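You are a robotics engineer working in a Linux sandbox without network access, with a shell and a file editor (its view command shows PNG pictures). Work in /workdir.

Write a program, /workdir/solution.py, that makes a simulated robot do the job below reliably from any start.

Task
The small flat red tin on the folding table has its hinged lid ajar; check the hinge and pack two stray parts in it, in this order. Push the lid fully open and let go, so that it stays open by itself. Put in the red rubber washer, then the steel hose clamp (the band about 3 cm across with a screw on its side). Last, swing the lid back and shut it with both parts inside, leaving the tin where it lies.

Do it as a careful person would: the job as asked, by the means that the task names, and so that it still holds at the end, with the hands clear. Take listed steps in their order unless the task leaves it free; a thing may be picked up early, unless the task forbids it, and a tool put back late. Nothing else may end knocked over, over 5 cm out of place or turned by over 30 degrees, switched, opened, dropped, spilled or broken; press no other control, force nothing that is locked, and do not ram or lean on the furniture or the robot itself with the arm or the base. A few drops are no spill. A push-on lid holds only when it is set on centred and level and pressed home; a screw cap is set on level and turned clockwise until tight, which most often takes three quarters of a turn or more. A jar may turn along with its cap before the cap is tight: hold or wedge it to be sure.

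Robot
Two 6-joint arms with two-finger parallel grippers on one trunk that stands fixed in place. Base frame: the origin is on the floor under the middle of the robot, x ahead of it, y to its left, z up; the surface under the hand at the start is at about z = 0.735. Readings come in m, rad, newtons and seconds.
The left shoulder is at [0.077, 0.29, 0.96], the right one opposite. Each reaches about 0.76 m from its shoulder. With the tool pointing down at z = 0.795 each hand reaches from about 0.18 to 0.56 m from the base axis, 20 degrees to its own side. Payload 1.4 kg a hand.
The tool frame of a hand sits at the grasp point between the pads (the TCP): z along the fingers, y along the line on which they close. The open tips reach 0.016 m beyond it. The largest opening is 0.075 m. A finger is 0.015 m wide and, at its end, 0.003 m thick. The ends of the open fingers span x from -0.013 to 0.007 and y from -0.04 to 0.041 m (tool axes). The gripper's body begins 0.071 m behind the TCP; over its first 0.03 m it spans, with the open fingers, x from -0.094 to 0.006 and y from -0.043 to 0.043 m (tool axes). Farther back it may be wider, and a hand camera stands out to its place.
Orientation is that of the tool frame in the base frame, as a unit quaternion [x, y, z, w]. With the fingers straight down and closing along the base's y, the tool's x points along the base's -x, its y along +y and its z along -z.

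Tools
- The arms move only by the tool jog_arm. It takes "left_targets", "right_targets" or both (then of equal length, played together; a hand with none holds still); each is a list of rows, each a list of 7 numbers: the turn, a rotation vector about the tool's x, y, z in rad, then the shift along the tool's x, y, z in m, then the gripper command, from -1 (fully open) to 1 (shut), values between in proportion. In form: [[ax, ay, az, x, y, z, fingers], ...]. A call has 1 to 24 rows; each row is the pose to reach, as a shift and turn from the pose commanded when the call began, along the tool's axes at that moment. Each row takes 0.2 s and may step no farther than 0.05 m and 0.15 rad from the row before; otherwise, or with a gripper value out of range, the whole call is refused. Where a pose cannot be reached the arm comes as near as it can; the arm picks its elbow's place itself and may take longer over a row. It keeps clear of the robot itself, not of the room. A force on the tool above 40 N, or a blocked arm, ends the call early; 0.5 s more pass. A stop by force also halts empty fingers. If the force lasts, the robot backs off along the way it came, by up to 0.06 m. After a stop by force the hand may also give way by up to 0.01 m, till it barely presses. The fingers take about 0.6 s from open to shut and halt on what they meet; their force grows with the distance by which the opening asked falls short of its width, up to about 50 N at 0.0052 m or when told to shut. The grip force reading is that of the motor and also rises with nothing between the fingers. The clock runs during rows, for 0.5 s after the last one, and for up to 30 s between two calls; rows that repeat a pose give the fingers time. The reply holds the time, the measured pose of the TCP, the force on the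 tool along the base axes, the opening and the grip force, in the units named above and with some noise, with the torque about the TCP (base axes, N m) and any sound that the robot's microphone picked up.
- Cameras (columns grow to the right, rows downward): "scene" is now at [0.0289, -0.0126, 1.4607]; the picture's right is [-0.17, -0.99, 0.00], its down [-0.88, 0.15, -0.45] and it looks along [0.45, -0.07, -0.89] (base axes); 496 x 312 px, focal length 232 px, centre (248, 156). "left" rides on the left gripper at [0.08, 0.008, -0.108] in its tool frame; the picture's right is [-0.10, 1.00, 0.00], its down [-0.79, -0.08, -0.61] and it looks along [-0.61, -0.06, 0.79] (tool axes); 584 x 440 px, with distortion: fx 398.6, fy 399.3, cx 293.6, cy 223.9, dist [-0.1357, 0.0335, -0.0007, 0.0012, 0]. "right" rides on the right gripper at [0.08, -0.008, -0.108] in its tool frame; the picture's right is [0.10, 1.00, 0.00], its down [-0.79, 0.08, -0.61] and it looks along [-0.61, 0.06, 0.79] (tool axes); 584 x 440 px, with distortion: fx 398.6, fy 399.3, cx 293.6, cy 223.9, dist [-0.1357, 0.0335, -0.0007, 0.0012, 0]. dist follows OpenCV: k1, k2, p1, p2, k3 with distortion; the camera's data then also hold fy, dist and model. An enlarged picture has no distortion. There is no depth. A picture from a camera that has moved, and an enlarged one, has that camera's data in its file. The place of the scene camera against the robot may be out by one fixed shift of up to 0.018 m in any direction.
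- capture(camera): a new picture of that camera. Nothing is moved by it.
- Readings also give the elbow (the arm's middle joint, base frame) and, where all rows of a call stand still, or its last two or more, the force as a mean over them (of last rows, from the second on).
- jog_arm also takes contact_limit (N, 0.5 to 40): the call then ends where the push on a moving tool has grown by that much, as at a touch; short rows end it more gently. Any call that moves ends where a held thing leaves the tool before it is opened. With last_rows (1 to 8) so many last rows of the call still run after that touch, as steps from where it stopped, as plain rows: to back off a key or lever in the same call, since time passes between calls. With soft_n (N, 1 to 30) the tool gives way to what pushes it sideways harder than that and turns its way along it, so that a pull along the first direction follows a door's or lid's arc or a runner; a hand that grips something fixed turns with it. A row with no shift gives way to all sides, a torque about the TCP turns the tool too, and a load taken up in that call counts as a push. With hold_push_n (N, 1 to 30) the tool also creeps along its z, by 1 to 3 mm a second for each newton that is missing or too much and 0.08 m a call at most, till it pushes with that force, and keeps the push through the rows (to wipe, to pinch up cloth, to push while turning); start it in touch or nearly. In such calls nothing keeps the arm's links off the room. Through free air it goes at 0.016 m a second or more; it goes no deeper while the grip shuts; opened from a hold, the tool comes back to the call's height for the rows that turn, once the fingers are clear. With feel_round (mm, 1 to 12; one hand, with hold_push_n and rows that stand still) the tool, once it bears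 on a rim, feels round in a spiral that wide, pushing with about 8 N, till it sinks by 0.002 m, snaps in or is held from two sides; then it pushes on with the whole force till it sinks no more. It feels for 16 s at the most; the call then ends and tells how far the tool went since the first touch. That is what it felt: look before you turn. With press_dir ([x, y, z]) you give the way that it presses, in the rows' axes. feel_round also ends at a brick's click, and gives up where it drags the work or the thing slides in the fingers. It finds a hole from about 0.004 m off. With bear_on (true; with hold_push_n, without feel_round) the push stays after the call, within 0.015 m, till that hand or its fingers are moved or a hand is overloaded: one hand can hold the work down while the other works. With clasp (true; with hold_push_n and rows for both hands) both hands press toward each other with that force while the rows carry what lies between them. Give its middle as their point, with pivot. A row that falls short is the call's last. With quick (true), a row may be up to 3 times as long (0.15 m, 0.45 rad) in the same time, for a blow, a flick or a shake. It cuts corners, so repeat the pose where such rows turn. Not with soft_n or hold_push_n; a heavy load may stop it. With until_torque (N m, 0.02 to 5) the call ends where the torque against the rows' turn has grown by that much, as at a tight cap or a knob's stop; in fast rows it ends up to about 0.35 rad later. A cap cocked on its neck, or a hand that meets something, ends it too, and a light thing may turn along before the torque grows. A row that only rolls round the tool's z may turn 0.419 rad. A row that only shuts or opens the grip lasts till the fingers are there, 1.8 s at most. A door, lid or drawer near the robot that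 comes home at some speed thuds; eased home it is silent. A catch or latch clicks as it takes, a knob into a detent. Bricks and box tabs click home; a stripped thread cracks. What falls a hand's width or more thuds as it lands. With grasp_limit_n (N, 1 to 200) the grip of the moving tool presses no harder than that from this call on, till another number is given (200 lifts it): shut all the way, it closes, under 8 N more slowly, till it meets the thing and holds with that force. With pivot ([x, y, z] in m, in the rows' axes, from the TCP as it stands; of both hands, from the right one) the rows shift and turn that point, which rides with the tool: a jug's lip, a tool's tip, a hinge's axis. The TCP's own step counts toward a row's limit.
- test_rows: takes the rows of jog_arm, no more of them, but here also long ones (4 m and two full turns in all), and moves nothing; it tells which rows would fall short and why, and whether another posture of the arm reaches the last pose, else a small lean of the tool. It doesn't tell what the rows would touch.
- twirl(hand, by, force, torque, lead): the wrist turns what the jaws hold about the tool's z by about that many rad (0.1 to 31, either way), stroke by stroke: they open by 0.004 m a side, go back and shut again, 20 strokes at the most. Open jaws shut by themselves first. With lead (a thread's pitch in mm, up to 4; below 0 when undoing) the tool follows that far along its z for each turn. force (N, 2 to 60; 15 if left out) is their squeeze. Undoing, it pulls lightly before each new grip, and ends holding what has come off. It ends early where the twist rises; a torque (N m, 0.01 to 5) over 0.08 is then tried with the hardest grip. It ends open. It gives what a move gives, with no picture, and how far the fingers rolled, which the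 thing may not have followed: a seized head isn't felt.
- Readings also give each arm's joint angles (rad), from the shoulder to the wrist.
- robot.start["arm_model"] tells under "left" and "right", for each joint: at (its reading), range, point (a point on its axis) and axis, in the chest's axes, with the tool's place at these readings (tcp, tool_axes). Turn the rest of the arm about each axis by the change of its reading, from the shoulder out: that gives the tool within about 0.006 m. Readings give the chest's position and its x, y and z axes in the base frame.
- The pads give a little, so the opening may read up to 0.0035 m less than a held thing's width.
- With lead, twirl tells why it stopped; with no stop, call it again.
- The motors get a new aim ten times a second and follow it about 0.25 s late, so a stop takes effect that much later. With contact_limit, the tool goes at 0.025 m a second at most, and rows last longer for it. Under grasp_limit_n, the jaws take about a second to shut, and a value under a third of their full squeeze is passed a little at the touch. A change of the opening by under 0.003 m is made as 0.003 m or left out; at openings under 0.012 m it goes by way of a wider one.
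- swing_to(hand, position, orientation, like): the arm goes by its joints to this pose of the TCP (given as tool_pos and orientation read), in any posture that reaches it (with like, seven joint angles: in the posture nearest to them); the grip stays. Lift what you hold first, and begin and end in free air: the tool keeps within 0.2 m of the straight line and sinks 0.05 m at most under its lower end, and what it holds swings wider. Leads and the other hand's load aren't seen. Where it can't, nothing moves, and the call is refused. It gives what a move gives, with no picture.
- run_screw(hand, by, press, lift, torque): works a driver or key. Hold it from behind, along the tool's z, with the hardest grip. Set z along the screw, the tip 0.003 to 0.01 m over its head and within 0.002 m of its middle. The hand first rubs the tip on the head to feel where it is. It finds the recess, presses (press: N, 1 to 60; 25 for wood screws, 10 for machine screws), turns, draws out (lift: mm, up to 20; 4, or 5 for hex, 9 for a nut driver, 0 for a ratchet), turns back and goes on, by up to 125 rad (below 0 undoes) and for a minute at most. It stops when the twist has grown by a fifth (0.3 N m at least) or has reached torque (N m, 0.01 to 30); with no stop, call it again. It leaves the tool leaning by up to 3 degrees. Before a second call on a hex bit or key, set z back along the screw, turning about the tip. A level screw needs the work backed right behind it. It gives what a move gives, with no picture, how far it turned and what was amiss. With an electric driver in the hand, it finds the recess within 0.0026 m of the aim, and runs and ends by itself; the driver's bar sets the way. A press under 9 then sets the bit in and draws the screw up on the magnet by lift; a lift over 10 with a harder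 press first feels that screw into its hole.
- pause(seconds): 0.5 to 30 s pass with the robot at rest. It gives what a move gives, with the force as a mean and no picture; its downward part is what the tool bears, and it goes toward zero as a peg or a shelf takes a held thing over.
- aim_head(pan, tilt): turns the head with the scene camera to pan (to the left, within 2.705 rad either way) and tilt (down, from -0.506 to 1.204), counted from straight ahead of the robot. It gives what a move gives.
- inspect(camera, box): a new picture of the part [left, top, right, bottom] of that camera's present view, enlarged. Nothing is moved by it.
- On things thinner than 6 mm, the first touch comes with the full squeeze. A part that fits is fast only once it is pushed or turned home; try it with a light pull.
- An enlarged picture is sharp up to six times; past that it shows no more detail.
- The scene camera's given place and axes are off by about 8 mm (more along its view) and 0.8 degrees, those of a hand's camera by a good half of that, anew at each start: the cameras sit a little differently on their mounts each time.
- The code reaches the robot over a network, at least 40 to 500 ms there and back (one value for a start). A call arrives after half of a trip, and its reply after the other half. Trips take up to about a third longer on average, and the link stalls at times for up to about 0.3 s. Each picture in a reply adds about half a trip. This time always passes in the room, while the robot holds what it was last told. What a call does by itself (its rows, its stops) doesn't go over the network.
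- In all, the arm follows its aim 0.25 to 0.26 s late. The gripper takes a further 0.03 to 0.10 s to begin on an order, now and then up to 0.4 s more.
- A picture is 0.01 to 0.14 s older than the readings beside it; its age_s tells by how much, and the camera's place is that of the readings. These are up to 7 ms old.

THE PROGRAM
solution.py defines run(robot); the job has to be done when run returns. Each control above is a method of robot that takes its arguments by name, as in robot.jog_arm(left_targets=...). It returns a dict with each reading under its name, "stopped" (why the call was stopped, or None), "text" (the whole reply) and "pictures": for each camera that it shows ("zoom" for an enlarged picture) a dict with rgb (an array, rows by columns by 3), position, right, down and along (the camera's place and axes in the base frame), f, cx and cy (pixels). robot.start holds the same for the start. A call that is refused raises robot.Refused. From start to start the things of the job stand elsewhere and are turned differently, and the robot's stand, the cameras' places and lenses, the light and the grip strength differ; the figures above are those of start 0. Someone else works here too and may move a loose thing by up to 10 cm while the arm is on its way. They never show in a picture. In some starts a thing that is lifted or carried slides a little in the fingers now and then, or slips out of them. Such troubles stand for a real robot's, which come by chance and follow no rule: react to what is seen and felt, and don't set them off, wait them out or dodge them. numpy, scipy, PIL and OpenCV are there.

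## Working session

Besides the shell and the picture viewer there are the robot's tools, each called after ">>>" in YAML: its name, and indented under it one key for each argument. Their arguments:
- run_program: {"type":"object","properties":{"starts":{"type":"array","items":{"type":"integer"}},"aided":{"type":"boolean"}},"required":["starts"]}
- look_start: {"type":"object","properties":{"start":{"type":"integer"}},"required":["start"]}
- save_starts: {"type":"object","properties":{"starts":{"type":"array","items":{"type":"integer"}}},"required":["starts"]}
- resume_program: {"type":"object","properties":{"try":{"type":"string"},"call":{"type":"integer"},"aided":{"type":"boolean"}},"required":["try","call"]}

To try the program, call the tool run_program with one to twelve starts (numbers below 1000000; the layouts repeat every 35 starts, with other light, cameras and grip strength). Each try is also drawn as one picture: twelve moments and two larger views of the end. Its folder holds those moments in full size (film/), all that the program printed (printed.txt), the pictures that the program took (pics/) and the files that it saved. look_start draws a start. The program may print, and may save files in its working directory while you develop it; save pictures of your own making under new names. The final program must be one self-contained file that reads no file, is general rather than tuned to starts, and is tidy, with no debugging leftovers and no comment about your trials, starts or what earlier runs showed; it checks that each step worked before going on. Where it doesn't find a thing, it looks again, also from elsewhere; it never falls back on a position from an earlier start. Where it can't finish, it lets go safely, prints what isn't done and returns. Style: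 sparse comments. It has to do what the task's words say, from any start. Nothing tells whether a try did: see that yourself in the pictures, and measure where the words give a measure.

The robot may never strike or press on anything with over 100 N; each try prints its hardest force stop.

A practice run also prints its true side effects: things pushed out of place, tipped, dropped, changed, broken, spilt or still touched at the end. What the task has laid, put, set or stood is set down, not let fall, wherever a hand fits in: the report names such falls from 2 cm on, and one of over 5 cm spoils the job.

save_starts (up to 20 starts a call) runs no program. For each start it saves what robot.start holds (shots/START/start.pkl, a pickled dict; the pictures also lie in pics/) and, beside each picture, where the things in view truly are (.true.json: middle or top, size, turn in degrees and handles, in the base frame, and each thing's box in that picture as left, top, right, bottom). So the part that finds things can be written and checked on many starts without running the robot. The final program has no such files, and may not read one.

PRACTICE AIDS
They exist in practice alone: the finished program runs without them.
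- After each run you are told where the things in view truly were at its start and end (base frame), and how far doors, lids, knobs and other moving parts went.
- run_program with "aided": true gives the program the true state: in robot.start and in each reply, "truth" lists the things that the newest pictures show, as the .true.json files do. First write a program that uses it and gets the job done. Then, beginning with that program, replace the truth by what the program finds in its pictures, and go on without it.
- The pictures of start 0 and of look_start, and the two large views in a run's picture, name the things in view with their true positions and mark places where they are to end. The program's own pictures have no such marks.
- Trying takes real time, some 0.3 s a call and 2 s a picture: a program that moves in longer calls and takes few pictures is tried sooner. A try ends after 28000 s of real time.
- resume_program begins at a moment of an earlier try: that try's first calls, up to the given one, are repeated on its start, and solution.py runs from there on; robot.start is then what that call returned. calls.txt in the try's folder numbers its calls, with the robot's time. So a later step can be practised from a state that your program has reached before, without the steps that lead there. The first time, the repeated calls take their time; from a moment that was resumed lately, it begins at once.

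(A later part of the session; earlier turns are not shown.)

View /tmp/v.png

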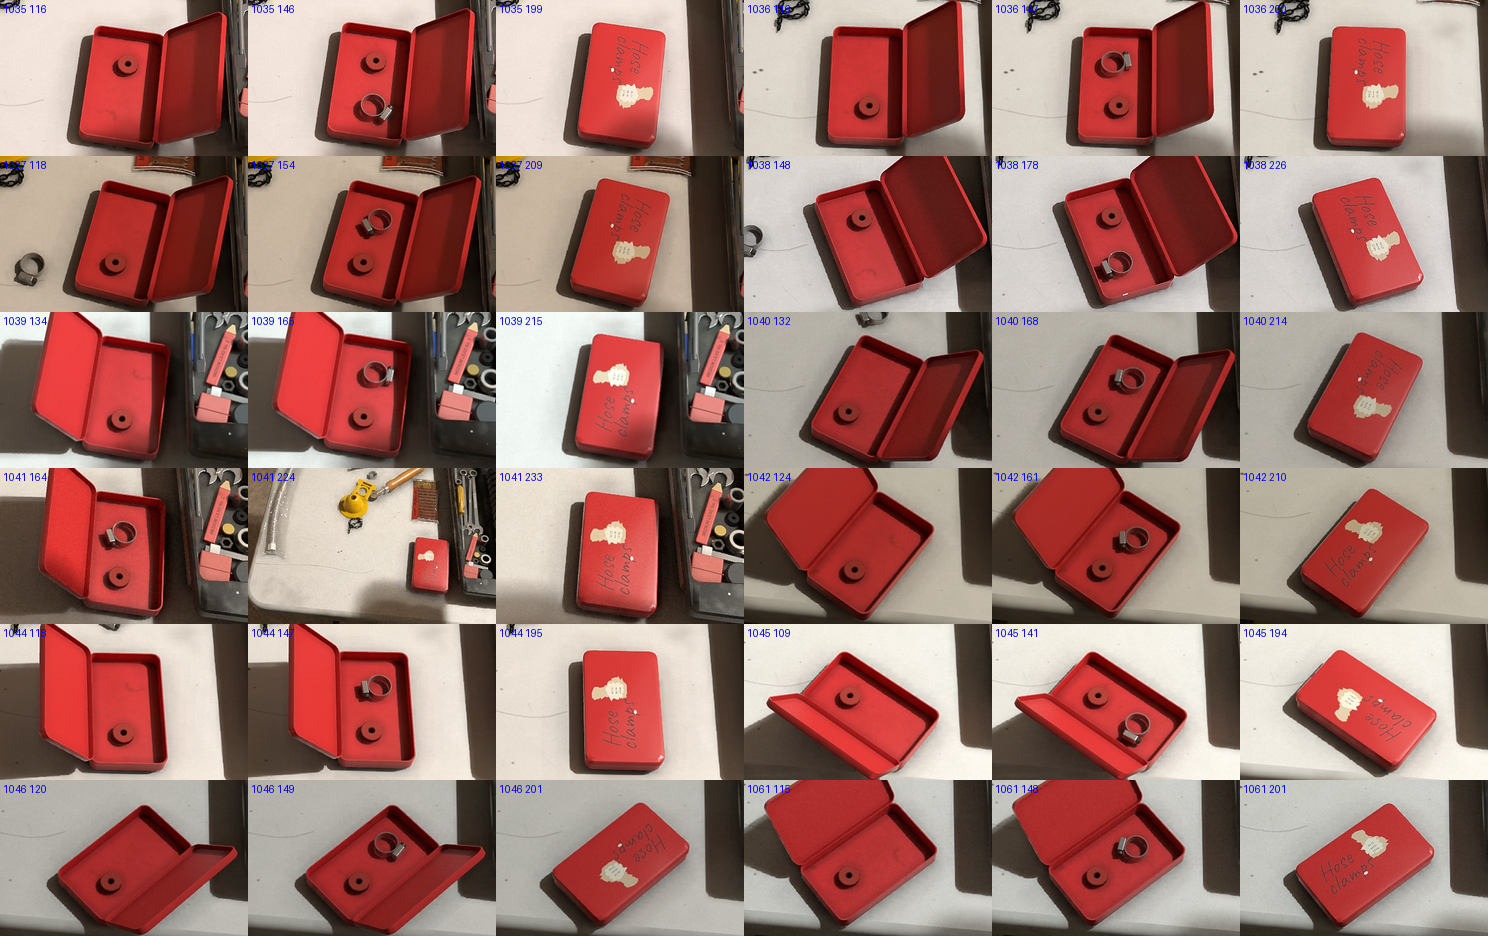

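View /workdir/runs/045_start1041/film.png

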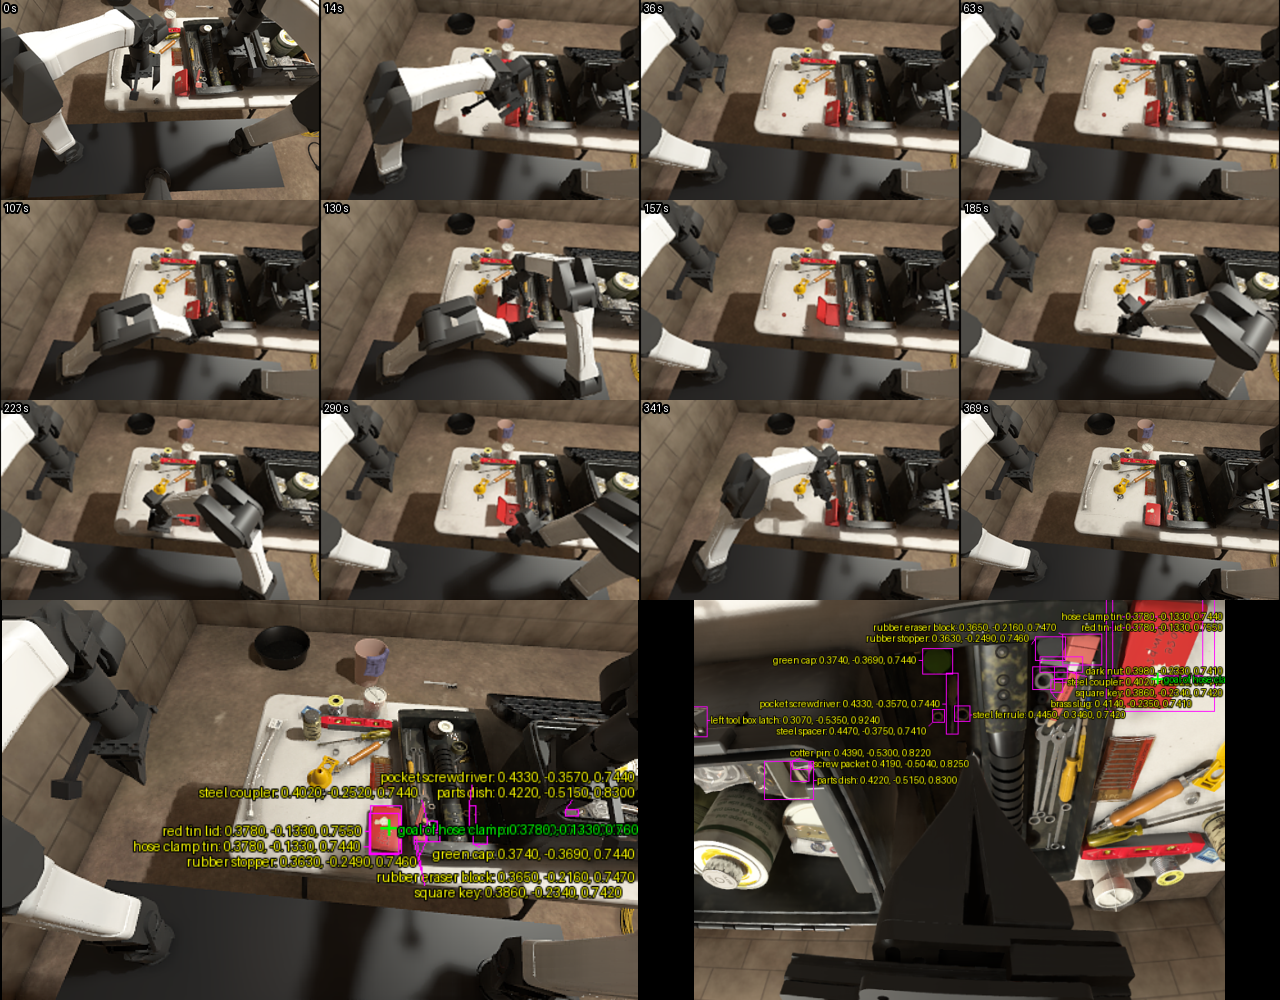

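```bash
cd /workdir; sed -n 520,1000p solution.py
```

```text
        matched, state, spread = max((self.fit(view, red, *guess) for guess in guesses), key=lambda fit: fit[0])
        if matched < least:
            return 0.0
        self.state, self.spread = np.r_[state[:-1], np.clip(state[-1], 0, FULLY_OPEN)], spread
        return matched

    def track_tin(self, view, least=0.6):
        """Update from a picture of the tin near where it is believed to be."""
        seen, red, tin = self.corrected(view), redness(balanced(view.rgb, 0.8)), self.tin
        patches, doubt = red_patches(view, red), 2 * np.sqrt(self.spread[-1, -1])
        lids = [tin.lid] + [lid for lid in np.arange(0, 131, 10) * DEG if abs(lid - tin.lid) < doubt]
        matches = [(*match_silhouette(seen, patches, replace(tin, lid=lid), 110), lid) for lid in lids]
        matches.sort(key=lambda match: -match[0])
        return self.accept(view, red, [(replace(tin, lid=lid), shift) for _, shift, lid in matches[:2]], least)

    def measure_tin(self, view):
        self.doubt_tin(0.005, 3 * DEG, 60 * DEG)
        return self.track_tin(view)

    def search_tin(self, view, lids):
        """Try every red patch of the right size as the tin, turned any way: pairs of share matched and fitted model."""
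        seen, red = self.corrected(view), redness(balanced(view.rgb, 0.8))
        patches = red_patches(view, red)
        thick = cv2.morphologyEx(np.uint8(patches > 0.6), cv2.MORPH_OPEN, np.ones((3, 3), np.uint8))
        _, _, boxes, middles = cv2.connectedComponentsWithStats(thick)
        matches = []
        for box, middle in zip(boxes[1:], middles[1:] * 3 + 1):
            spot = seen.on_plane(middle, TABLE + 0.025)
            scale = seen.lens[0, 0] / seen.depth(spot)
            if box[4] * 9 / scale**2 < 0.002 or norm(spot[:2]) > 0.7:
                continue
            for yaw, lid in product(np.arange(0, 360, 10) * DEG, lids):
                score, shift = match_silhouette(seen, patches, Tin(*spot[:2], yaw, lid), 0.08 * scale)
                matches.append((score, Tin(*seen.on_plane(middle + shift, spot[2])[:2], yaw, lid)))
        tried, fits = [], []
        for _, tin in sorted(matches, key=lambda match: -match[0]):
            if len(tried) < 8 and all(norm(tin.corners() - other.corners()).max() > 0.035 for other in tried):
                tried.append(tin)
                model = deepcopy(self)
                model.doubt_tin(1.0, 4.0, 1.0)
                fits.append((model.accept(view, red, [(tin, np.zeros(2))]), model))
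        return [fit for fit in fits if fit[0]]

    def likeliest(self, fits):
        """The best of such pairs. A shut tin looks alike both ways round, so the way it lay before is preferred."""
        return max(fits, key=lambda fit: fit[0] + 0.02 * np.cos(fit[1].tin.yaw - self.tin.yaw), default=(0.0, self))


# ---------------------------------------------------------------- finding the parts

CELL = 0.0005


def overhead(view, points):
    """The picture as it falls on a grid of points, and where it shows them."""
    pixels = view.project(points).astype(np.float32)
    shown = cv2.remap(np.uint8(~view.hidden), pixels, None, cv2.INTER_NEAREST) > 0
    return cv2.remap(balanced(view.rgb, 0.6), pixels, None, cv2.INTER_LINEAR, borderMode=cv2.BORDER_REPLICATE), shown


def level_grid(middle, half, cell):
    steps = np.arange(-round(half / cell), round(half / cell) + 1) * cell
    return middle + np.stack(np.meshgrid(steps, steps, [0.0], indexing="ij"), -1)[:, :, 0]


def edge_field(image):
    """Edge normals as complex numbers of twice their angle, of near unit size in light and shadow alike."""
    dx, dy = np.gradient(np.log(cv2.GaussianBlur(image, (0, 0), 0.8) + 20), axis=(0, 1))
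    slope = dx + 1j * dy
    return (slope**2).sum(-1) / ((np.abs(slope) ** 2).sum(-1) + 0.02**2)


def edge_match(field, points, normals):
    """For each middle, how well edges run through these points (complex, in metres) across these normals."""
    kernel = np.zeros((101, 101), complex)
    cells = np.round(np.array([points.real, points.imag]) / CELL).astype(int) + 50
    np.add.at(kernel, tuple(np.clip(cells, 0, 100)), normals**2 / len(points))
    return sum(cv2.filter2D(side(field), -1, np.float32(side(kernel))) for side in (np.real, np.imag))


def ring_map(view, part, middle, half):
    """How much each point round the middle looks like the part lying there: grid, score, edges."""
    grid = level_grid(middle + part.height * UP, half, CELL)
    image, shown = overhead(view, grid)
    field = edge_field(image) * shown
    eye = view.position - middle
    foot, ring = part.height * complex(*eye[:2]) / eye[2], np.exp(2j * np.pi * np.arange(120) / 120)
    near = ring[(ring / foot).real > 0.2 / abs(foot)]
    far = ring[np.abs(part.bore * ring + foot) < part.bore - 0.001]
    arcs = [(0, part.radius, ring), (0, part.bore, ring[::2]), (foot, part.radius, near[::2]), (foot, part.bore, far[::2])]
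    score = edge_match(field, np.hstack([at + r * arc for at, r, arc in arcs]), np.hstack([arc for *_, arc in arcs]))
    if part.red:
        distance = norm(level_grid(np.zeros(3), part.radius, CELL))
        face = np.float32(np.abs(distance - (part.radius + part.bore) / 2) < (part.radius - part.bore) / 3)
        score *= cv2.filter2D(redness(image)[1], -1, face / face.sum())
    return grid, score, field


def housing_match(field, part, at):
    """How plainly a screw housing sticks out of the ring at this cell, and which way."""
    side, across = np.linspace(part.radius + 0.001, part.reach - 0.0015, 10), np.linspace(-0.006, 0.006, 14)
    points = np.r_[side + 0.0068j, side - 0.0068j, part.reach - 0.0012 + 1j * across]
    turns = np.exp(1j * np.arange(0, 360, 5) * DEG)[:, None]
    cells = turns * points / CELL + complex(*at)
    found = map_coordinates(field, [cells.real, cells.imag], order=1)
    score = (found / (turns * np.repeat([1j, 1], [20, 14])) ** 2).real.mean(1)
    return score.max(), np.angle(turns[score.argmax(), 0])


def sightings(view, part, middle, half):
    """The likeliest places of the part in a calibrated view, as (score, place, facing), the best first."""
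    grid, score, _ = ring_map(view, part, middle, half + 0.02)
    peaks = np.argwhere((score == cv2.dilate(score, np.ones((21, 21)))) & (score > 0.15))
    found = []
    for peak in sorted(peaks, key=lambda peak: -score[tuple(peak)])[:8]:
        close, fine, field = ring_map(view, part, grid[tuple(peak)] - part.height * UP, 0.034)
        at = np.array(np.unravel_index(fine[52:-52, 52:-52].argmax(), (len(fine) - 104,) * 2)) + 52
        housing, facing = housing_match(field, part, at) if part.reach > part.radius else (fine[tuple(at)], 0.0)
        found.append((0.65 * fine[tuple(at)] + 0.35 * housing, close[tuple(at)] - part.height * UP, facing))
    return sorted(found, key=lambda sighting: -sighting[0])


class Ground:
    """A map of the table within reach: where it is bare, and how high other things on it may stand."""
    CELL = 0.002
    GRID = level_grid(np.array([0.45, 0.0, TABLE]), 0.45, CELL)

    def __init__(self):
        self.colours = np.full(self.GRID.shape, np.nan)
        self.eye = self.levels = self.clutter = self.bare = None

    def add(self, view, tin):
        hidden, hull = np.uint8(view.hidden), cv2.convexHull(np.int32(view.project(tin.corners())))
        cv2.polylines(cv2.fillConvexPoly(hidden, hull, 1), [hull], True, 1, 7)
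        image, shown = overhead(replace(view, hidden=hidden > 0), self.GRID)
        self.colours[shown], self.eye = image[shown], view.position

    def smoothed(self, mask, gaps, specks):
        """The mask with gaps up to one width filled, and then without specks up to another."""
        for operation, width in [(cv2.MORPH_CLOSE, gaps), (cv2.MORPH_OPEN, specks)]:
            disc = cv2.getStructuringElement(cv2.MORPH_ELLIPSE, (int(width / self.CELL) | 1,) * 2)
            mask = cv2.morphologyEx(np.uint8(mask), operation, disc)
        return mask

    def classify(self, parts=()):
        seen = np.isfinite(self.colours[..., 0])
        colours = np.nan_to_num(self.colours) + 1
        light = colours.mean(-1) / np.percentile(colours.mean(-1)[seen], 85)
        tint = 1 - colours.min(-1) / colours.max(-1)
        bare = seen & (light > 0.55) & (tint < 0.25)
        for part in parts:
            under = norm(self.GRID - part.place) < part.reach + 0.008
            seen, bare = seen & ~under, bare | under
        # Shadows on the table are warm in tone and never quite black.
        cold = colours[..., 0] < 1.07 * colours[..., 2]
        dark = cv2.medianBlur(np.uint8(seen & ((light < 0.15) | (light < 0.42) & cold)), 3)
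        things = dark | cv2.medianBlur(np.uint8(seen & (tint > 0.55) & (colours.max(-1) > 70)), 3)
        wide, boxes = self.beyond(self.smoothed(things, 0.03, 0.04)), self.beyond(self.smoothed(dark, 0.08, 0.04))
        # A box's rim stands nearer to the camera than its picture falls on the table.
        rims = self.at(boxes, self.eye + (self.GRID - self.eye) / (1 - 0.05 / (self.eye[2] - TABLE))) - 0.005
        self.levels = [(0.012, self.beyond(self.smoothed(things, 0.01, 0))), (0.05, np.min([wide, boxes, rims], 0))]
        self.clutter = np.min([wide, boxes, self.beyond(self.smoothed(things, 0.024, 0.028))], 0)
        self.bare = -self.beyond(self.smoothed(bare, 0.01, 0))

    def beyond(self, mask):
        return self.CELL * (distance_transform_edt(mask == 0) - distance_transform_edt(mask))

    def at(self, field, points):
        cells = np.moveaxis((np.atleast_2d(points) - self.GRID[0, 0])[..., :2] / self.CELL, -1, 0)
        return map_coordinates(field, cells, order=1, mode="nearest").reshape(np.shape(points)[:-1])

    def clearance(self, points):
        above = points[..., 2] - TABLE
        return np.min([box_distance(self.at(field, points), above - height) for height, field in self.levels], 0)


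# ---------------------------------------------------------------- moving the arms

def read_pose(reply, name):
    return np.array(reply[name + "_tool_pos"]), Rotation.from_quat(reply[name + "_orientation"]).as_matrix()


class Arm:
    """Moves one arm through true poses, leading each joint by what its friction holds back."""
    FRICTION = np.array([0.003, 0.011, 0.007, 0.005, 0.004, 0.004])
    STIFFNESS = np.array([80, 80, 80, 10, 10, 10])
    OUTWARD = 0.2

    def __init__(self, robot, model, name):
        self.robot, self.model, self.name, self.side = robot, model, name, SIDES[name]
        self.read(robot.start)
        self.command, self.grip, self.engaged, self.other = self.q, -1.0, False, None

    def read(self, reply):
        self.q = joints_for(self.side, *read_pose(reply, self.name))
        self.opening = reply[self.name + "_grip_width"]

    @property
    def pose(self):
        return self.model.true_links(self.name, self.q)[:2]

    def joints(self, p, R):
        return self.model.joints(self.name, p, R)

    def jog(self, rows, **options):
        reply = self.robot.jog_arm(**{self.name + "_targets": np.asarray(rows, float).tolist()}, **options)
        self.read(reply)
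        self.other.read(reply)
        return reply

    def follow(self, path, pressing=False, **options):
        """Go through rows of joint readings. When pressing, the command may stay beyond what the tool touches."""
        lead, commands = self.command - self.q, []
        for step, q in zip(np.diff(np.vstack([self.q, path]), axis=0), path):
            lead = np.clip(lead + 6 * step, -self.FRICTION, self.FRICTION)
            commands.append(q + lead)
        commands[:1] = np.linspace(self.command, commands[0], int(np.abs(commands[0] - self.command).max() / 0.03) + 2)[1:]
        for first in range(0, len(commands), 24):
            p0, R0, _ = links(self.side, self.command)
            chunk = np.array(commands[first:first + 24])
            p, R, _ = links(self.side, chunk)
            reply = self.jog(np.c_[turn_of(R0.T @ R), (p - p0) @ R0, np.full(len(chunk), self.grip)], **options)
            strayed = not pressing and norm(links(self.side, self.q)[0] - p[-1]) > 0.025
            if reply["stopped"] or strayed or "out of reach" in reply["text"]:
                self.command = self.q
                raise Failed(f"the {self.name} arm did not get through ({reply['stopped'] or 'it fell short'})")
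            self.command = chunk[-1]
        if not pressing:
            self.command = self.q + np.clip(self.command - self.q, -self.FRICTION, self.FRICTION)

    def line(self, p, R, step, start=None):
        p0, R0 = start or self.pose
        angle = turn_of(R0.T @ R)
        count = int(max(norm(p - p0) / step, norm(angle) / 0.09)) + 1
        share = np.arange(1, count + 1)[:, None] / count
        return self.joints(p0 + share * (p - p0), R0 @ turn(share * angle))

    def glide(self, p, R, step=0.015, **options):
        self.follow(self.line(p, R, step), **options)

    def settle(self, p, R, within=0.0015):
        for _ in range(4):
            if norm(self.pose[0] - p) < within:
                return
            self.glide(p, R, 0.01)
        if norm(self.pose[0] - p) > 0.008:
            raise Failed(f"the {self.name} hand did not get to its place")

    def loaded(self, q, force):
        """The command that bears down with this force at a posture, so that the soft joints don't creep sideways."""
        p, R, _ = links(self.side, q + np.vstack([np.zeros(6), np.eye(6) * 1e-4]))
        tip = (p + TIP * R[..., 2])[:, 2]
        return q - force * (tip[1:] - tip[0]) / 1e-4 / self.STIFFNESS

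    def press(self, p, R, force):
        path = self.line(p, R, 0.004)
        load = np.linspace(path[-1], self.loaded(path[-1], force), int(2 * force) + 1)[1:]
        self.follow(np.vstack([path, load]), pressing=True)

    def line_up(self, p, R, opening):
        """Swing to where the hand can go straight in to a pose."""
        self.set_opening(opening)
        self.travel(self.joints(p - BACK_OFF * R[:, 2], R))

    def go_in(self, p, R):
        self.engaged = True
        self.glide(p, R, 0.012)
        self.settle(p, R)

    def back_off(self, lift=0.0):
        p, R = self.pose
        self.engaged = False
        if lift:
            self.glide(p + lift * UP, R, 0.005)
        self.glide(p + lift * UP - BACK_OFF * R[:, 2], R, 0.012)

    def gaps(self, runs):
        return self.model.arm_gaps(self.other.name, self.other.q[None], self.name, runs)[0]

    def raised(self, q, height):
        """The posture, as straight above this one as the other arm allows, with the whole hand that high up."""
        steps = [[-aside, lift, bend, -lift - bend, 0, 0]
                 for aside, lift, bend in product([0, 0.05, 0.1], np.arange(-30, 6) * 0.04, np.arange(-30, 16) * 0.04)]
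        options = np.vstack([q, np.clip(q + steps, JOINT_LOW + 0.02, JOINT_HIGH - 0.02)])
        balls = self.model.balls(self.name, options)
        lacking = np.maximum(TABLE + height - (balls[..., 2] - BALL_RADII).min(-1), 0)
        cost = 20 * lacking + norm(balls[:, 0, :2] - balls[0, 0, :2]) + 0.04 * norm(options - q)
        near = cost.argsort()[:400]
        gaps = self.gaps(np.linspace(q, options[near], 7, axis=1)[:, 1:])
        return options[near[np.argmin(cost[near] + 4 * np.maximum(0.05 - gaps, 0))]]

    def route(self, start, stops):
        path = [start]
        for stop in stops:
            p, R, _ = links(self.side, np.linspace(path[-1], stop, 20))
            turned = norm(turn_of(np.swapaxes(R[:-1], 1, 2) @ R[1:]))
            count = int(19 * max(norm(np.diff(p, axis=0)).max() / 0.03, turned.max() / 0.11)) + 1
            if np.abs(stop - path[-1]).max() > 1e-6:
                path += list(np.linspace(path[-1], stop, count + 1)[1:])
        return np.array(path[1:] or path)

    def travel(self, q, height=0.13):
        """Swing by the joints to a posture, keeping over whatever stands on the table and away from the other arm."""
        if np.abs(q - self.q).max() < 0.03:
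            return
        high = height if min(q[0], self.q[0]) > self.OUTWARD else 0.23

        def way_up(end, aside):
            if not aside or end[0] < self.OUTWARD:
                return [self.raised(end, high)]
            low = self.raised(end, height)
            return [low, self.raised(np.r_[max(low[0] - aside, self.OUTWARD), low[1:]], high)]

        options = []
        for aside in (0, 0.25, 0.5):
            up, down = way_up(self.q, aside), way_up(q, aside)[::-1]
            path = self.route(self.q, [*up, self.raised((up[-1] + down[0]) / 2, high), *down, q])
            options.append((self.gaps(path[None])[0] - 0.01 * aside, path))
            if options[-1][0] > 0.06:
                break
        gap, path = max(options, key=lambda option: option[0])
        if gap < 0.008 and q is not PARKED:
            raise Failed(f"the {self.name} arm cannot pass the other one")
        self.follow(path)
        if np.abs(q - self.q).max() > 0.1:
            raise Failed(f"the {self.name} arm did not reach its posture")

    def set_opening(self, opening, **options):
        self.grip = float(np.clip(1 - 2 * opening / WIDEST, -1, 1))
        return self.jog([[0, 0, 0, 0, 0, 0, self.grip]] * 3, **options)


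# ---------------------------------------------------------------- planning

def shortfall(value, least, wanted):
    """A cost that is 0 from the wanted value up, 1 at the least, and steep under it."""
    lack = np.maximum(wanted - value, 0) / (wanted - least)
    return lack**2 + 30 * np.maximum(lack - 1, 0)


def awkwardness(name, q):
    """The cost of a run of postures for nearing a joint's end or the robot's deck, for stretching and for leaning."""
    p, R, chain = links(SIDES[name], q)
    return (shortfall(joint_room(q).min(0), 0.03, 0.2) + shortfall(deck_gap(arm_balls(p, R, chain)).min(0), 0.035, 0.05)
            + shortfall(q[..., 2].min(0), 0.5, 1.0) + shortfall(-R[..., 2, 2].max(0), 0.53, 0.77))


def lid_contact(shape, angle, opening, radius, x):
    """Where (in the tin's frame) a hand of this turned shape touches the lid, and how slanted that contact is."""
    axes, sign = lid_axes(angle), 1 if opening else -1
    along, out, up = np.moveaxis(shape @ axes.T, -1, 0)

    def offset(radius, x):
        over = (out + radius < LID_LENGTH) & (out + radius > 0) & (np.abs(along + x) < TIN_HALF[0])
        face = np.where(out + radius > LID_LENGTH - 0.004, LID_INSIDE, 0.002) if opening else LID_OUTSIDE
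        return sign * np.where(over, sign * (face - up), 0.1).min(-1, keepdims=True)

    slant = np.hypot((offset(radius - 0.002, x) - offset(radius + 0.008, x)) / 0.01,
                     (offset(radius, x - 0.005) - offset(radius, x + 0.005)) / 0.01)
    return HINGE + x * axes[0] + radius * axes[1] + offset(radius, x) * axes[2], slant[..., 0]


class LidPlan:
    """Searches for a way to push the lid to an angle with one hand while, if need be, the other holds the tin down.

    A push is a row of lean, turn, place along the hinge, and the share of the lid's turn that the hand follows.
    A hold is a row of lean, turn, and the fingertips' place on the tin.
    """
    POINTS, RADII = hand_shape(0.0)
    PUSHING = np.vstack([POINTS[RADII == 0] - TIP * UP, finger_edges(0.07, 0.0015)])
    RESTING = np.vstack([finger_edges(0.03, 0.001),
                         list(product(np.linspace(-0.0042, 0.0065, 11), [-0.0028, 0, 0.0028], [0]))])
    PUSHES = np.array([[-0.9, -0.9, -7, -0.045, 0.0], [0.9, 0.9, 7, 0.045, 0.6]])
    HOLDS = np.array([[-0.9, -0.9, -7, -0.062, -0.038], [0.9, 0.9, 7, 0.062, 0.0]])

    def __init__(self, model, ground, contents, last, random):
        self.model, self.ground, self.contents, self.random = model, ground, contents, random
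        self.first, self.last, self.opening = model.tin.lid, last, last > model.tin.lid

    def headroom(self, points):
        """How far a hand stays from the table and from what stands round the tin."""
        free = np.minimum(self.ground.clearance(self.model.tin.world(points)), points[..., 2] - 0.015) - self.RADII
        return np.where(beyond_wall(points) + self.RADII > 0.008, free, 1.0).min(-1)

    def touching(self, push, angle, gap=0.0):
        """The tool's pose when the fingers touch the lid at this angle, or are a gap short of it; and the slant."""
        tin = self.model.tin
        R = turn(tin.axes[:, 0] * push[..., 4:] * ((self.first + self.last) / 2 - angle)) @ leaning(push)
        radii = ([45, 72, 105], [0.057, 0.062, 0.059]) if self.opening else ([40, 100], [0.052, 0.059])
        shape = placed(self.PUSHING, np.zeros(3), tin.axes.T @ R)
        tip, slant = lid_contact(shape, angle, self.opening, np.interp(angle / DEG, *radii), push[..., 3:4])
        return tin.world(tip + lid_axes(angle)[2] * (-gap if self.opening else gap)) - TIP * R[..., 2], R, slant

    def resting(self, hold):
        """The tool's pose with the fingers lowered onto the tin, and how slanted that contact is if they miss a little."""
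        tin, R, spot = self.model.tin, leaning(hold), hold[..., [3, 4, 4]] * [1, 1, 0]
        edges = placed(self.RESTING, spot, tin.axes.T @ R)

        def height(x, y):
            on_rim = np.abs(beyond_wall(edges + [x, y, 0]) + 0.0006) < 0.0008
            return (np.where(on_rim, TIN_HEIGHT, TIN_FLOOR) - edges[..., 2]).max(-1)

        z = height(0, 0)
        slips = np.tile([0.002, 0.0042], 6) * np.exp(1j * np.arange(12) * np.pi / 6)
        slant = np.mean([np.minimum(np.abs(height(slip.real, slip.imag) - z) / abs(slip), 1.5) for slip in slips], 0)
        return tin.world(spot + z[..., None] * UP) - TIP * R[..., 2], R, slant

    def rate_holds(self, name, holds):
        tin = self.model.tin
        p, R, slant = self.resting(holds)
        p = np.array([p, p + 0.01 * UP - 0.035 * R[..., 2], p + 0.01 * UP - BACK_OFF * R[..., 2]])
        points, q = tin.local(placed(self.POINTS, p[:2], R)), self.model.joints(name, p, R)
        last = self.last if self.opening else self.last - 6 * DEG
        lid = (lid_distance(points, self.first, last) - self.RADII).min((0, 2))
        cost = (12 * slant + (points[0, :, 0, 2] > 0.011) + shortfall(lid, 0.004, 0.012)
                + shortfall(self.headroom(points[0]), 0.0, 0.012) + awkwardness(name, q))
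        for part in self.contents:
            cost += shortfall(norm(points[0] - tin.local(part.place)).min(-1) - part.reach, 0.003, 0.01)
        return cost, q[0]

    def rate_pushes(self, name, pushes):
        angles, gaps = np.r_[self.first, np.linspace(self.first, self.last, 4)], [LEAD_IN, 0, 0, 0, 0]
        p, R, slants = map(np.array, zip(*[self.touching(pushes, angle, gap) for angle, gap in zip(angles, gaps)]))
        corners = np.array([replace(self.model.tin, lid=angle).corners()[len(BODY_POINTS):] for angle in angles])
        passing = (finger_distance((corners[:, None] - p[:, :, None]) @ R).min(-1).T - 0.6 * np.array(gaps)).min(-1)
        points, bulky = self.model.tin.local(placed(self.POINTS, p, R)), self.RADII > 0
        backed = self.model.joints(name, p[[0, -1]] - BACK_OFF * R[[0, -1], ..., 2], R[[0, -1]])
        q = np.vstack([self.model.joints(name, p, R), backed])
        bulk = np.min([(lid_distance(at[:, bulky], angle, angle) - self.RADII[bulky]).min(-1)
                       for at, angle in zip(points, angles)], 0)
        cost = (slants.max(0) ** 2 + 0.3 * (pushes[:, 3] / 0.044) ** 2 + pushes[:, 4] ** 2 + awkwardness(name, q)
                + shortfall(bulk, 0.005, 0.015) + shortfall(self.headroom(points).min(0), 0.0, 0.015)
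                + 3 * shortfall((wall_distance(points) - self.RADII).min((0, 2)), 0.002, 0.014)
                + 2 * shortfall(passing, 0.0, 0.005))
        lifted = [backed + lift * np.array([0, -1, 0, 1, 0, 0]) for lift in (0.12, 0.28)]
        return cost, np.swapaxes(np.vstack([q[[0, 2, 3, 4]], *lifted]), 0, 1)

    def some(self, name, bounds, rate):
        """The better ones of many random rows that the arm can take up."""
        rows = self.random.uniform(*bounds, (12000, 5))
        rows = rows[joint_room(self.model.joints(name, self.model.tin.origin + 0.04 * UP, leaning(rows))) > -0.15][:2500]
        return rows[np.argsort(rate(name, rows)[0])[:250]] if len(rows) else bounds

    def varied(self, rows, bounds, scale):
        steps = self.random.normal(0, scale, (12, *rows.shape)) * np.minimum(bounds[1] - bounds[0], 3)
        return np.clip(np.vstack([rows, *(rows + steps * self.random.uniform(0, 1, steps.shape))]), *bounds)

    def polished(self, name, rows, bounds, rate):
        """Each row improved by itself, so that they stay unlike each other."""
        for scale in (0.12, 0.08, 0.05, 0.03):
            options = self.varied(rows, bounds, scale)
            rows = options[rate(name, options)[0].reshape(-1, len(rows)).argmin(0) * len(rows) + np.arange(len(rows))]
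        return rows

    def alone(self, name):
        pushes = self.some(name, self.PUSHES, self.rate_pushes)
        for scale in (0.1, 0.05, 0.02):
            pushes = self.varied(pushes[:12], self.PUSHES, scale)
            cost = self.rate_pushes(name, pushes)[0]
            pushes = pushes[cost.argsort()]
        return cost.min(), name, pushes[0], None, None

    def together(self, pusher, holder):
        pushes, holds = self.some(pusher, self.PUSHES, self.rate_pushes), self.some(holder, self.HOLDS, self.rate_holds)
        holds = self.polished(holder, holds, self.HOLDS, self.rate_holds)
        for scale in (0.15, 0.12, 0.1, 0.08, 0.06, 0.04, 0.03, 0.02):
            push_cost, moving = self.rate_pushes(pusher, pushes)
            hold_cost, still = self.rate_holds(holder, holds)
            gaps = self.model.arm_gaps(holder, still, pusher, moving)
            cost = (hold_cost[:, None] + push_cost + 2 * shortfall(gaps, 0.014, 0.042)
                    + ((holds[:, 3:4] - pushes[:, 3]) / 0.06) ** 2)
            best = cost.min(1).argsort()[:10]
            holds = self.varied(holds[best], self.HOLDS, scale)
            pushes = self.varied(pushes[cost.argmin(1)[best]], self.PUSHES, scale)
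        return cost.min(), pusher, pushes[0], holder, holds[0]

    def best(self):
        """The cost, the pushing hand and its push, the holding hand and its hold. Shutting from half way needs no hold."""
        plans = []
        for _ in range(3):
            plans += [self.together(*hands) if self.last else self.alone(hands[0]) for hands in permutations(SIDES)]
```

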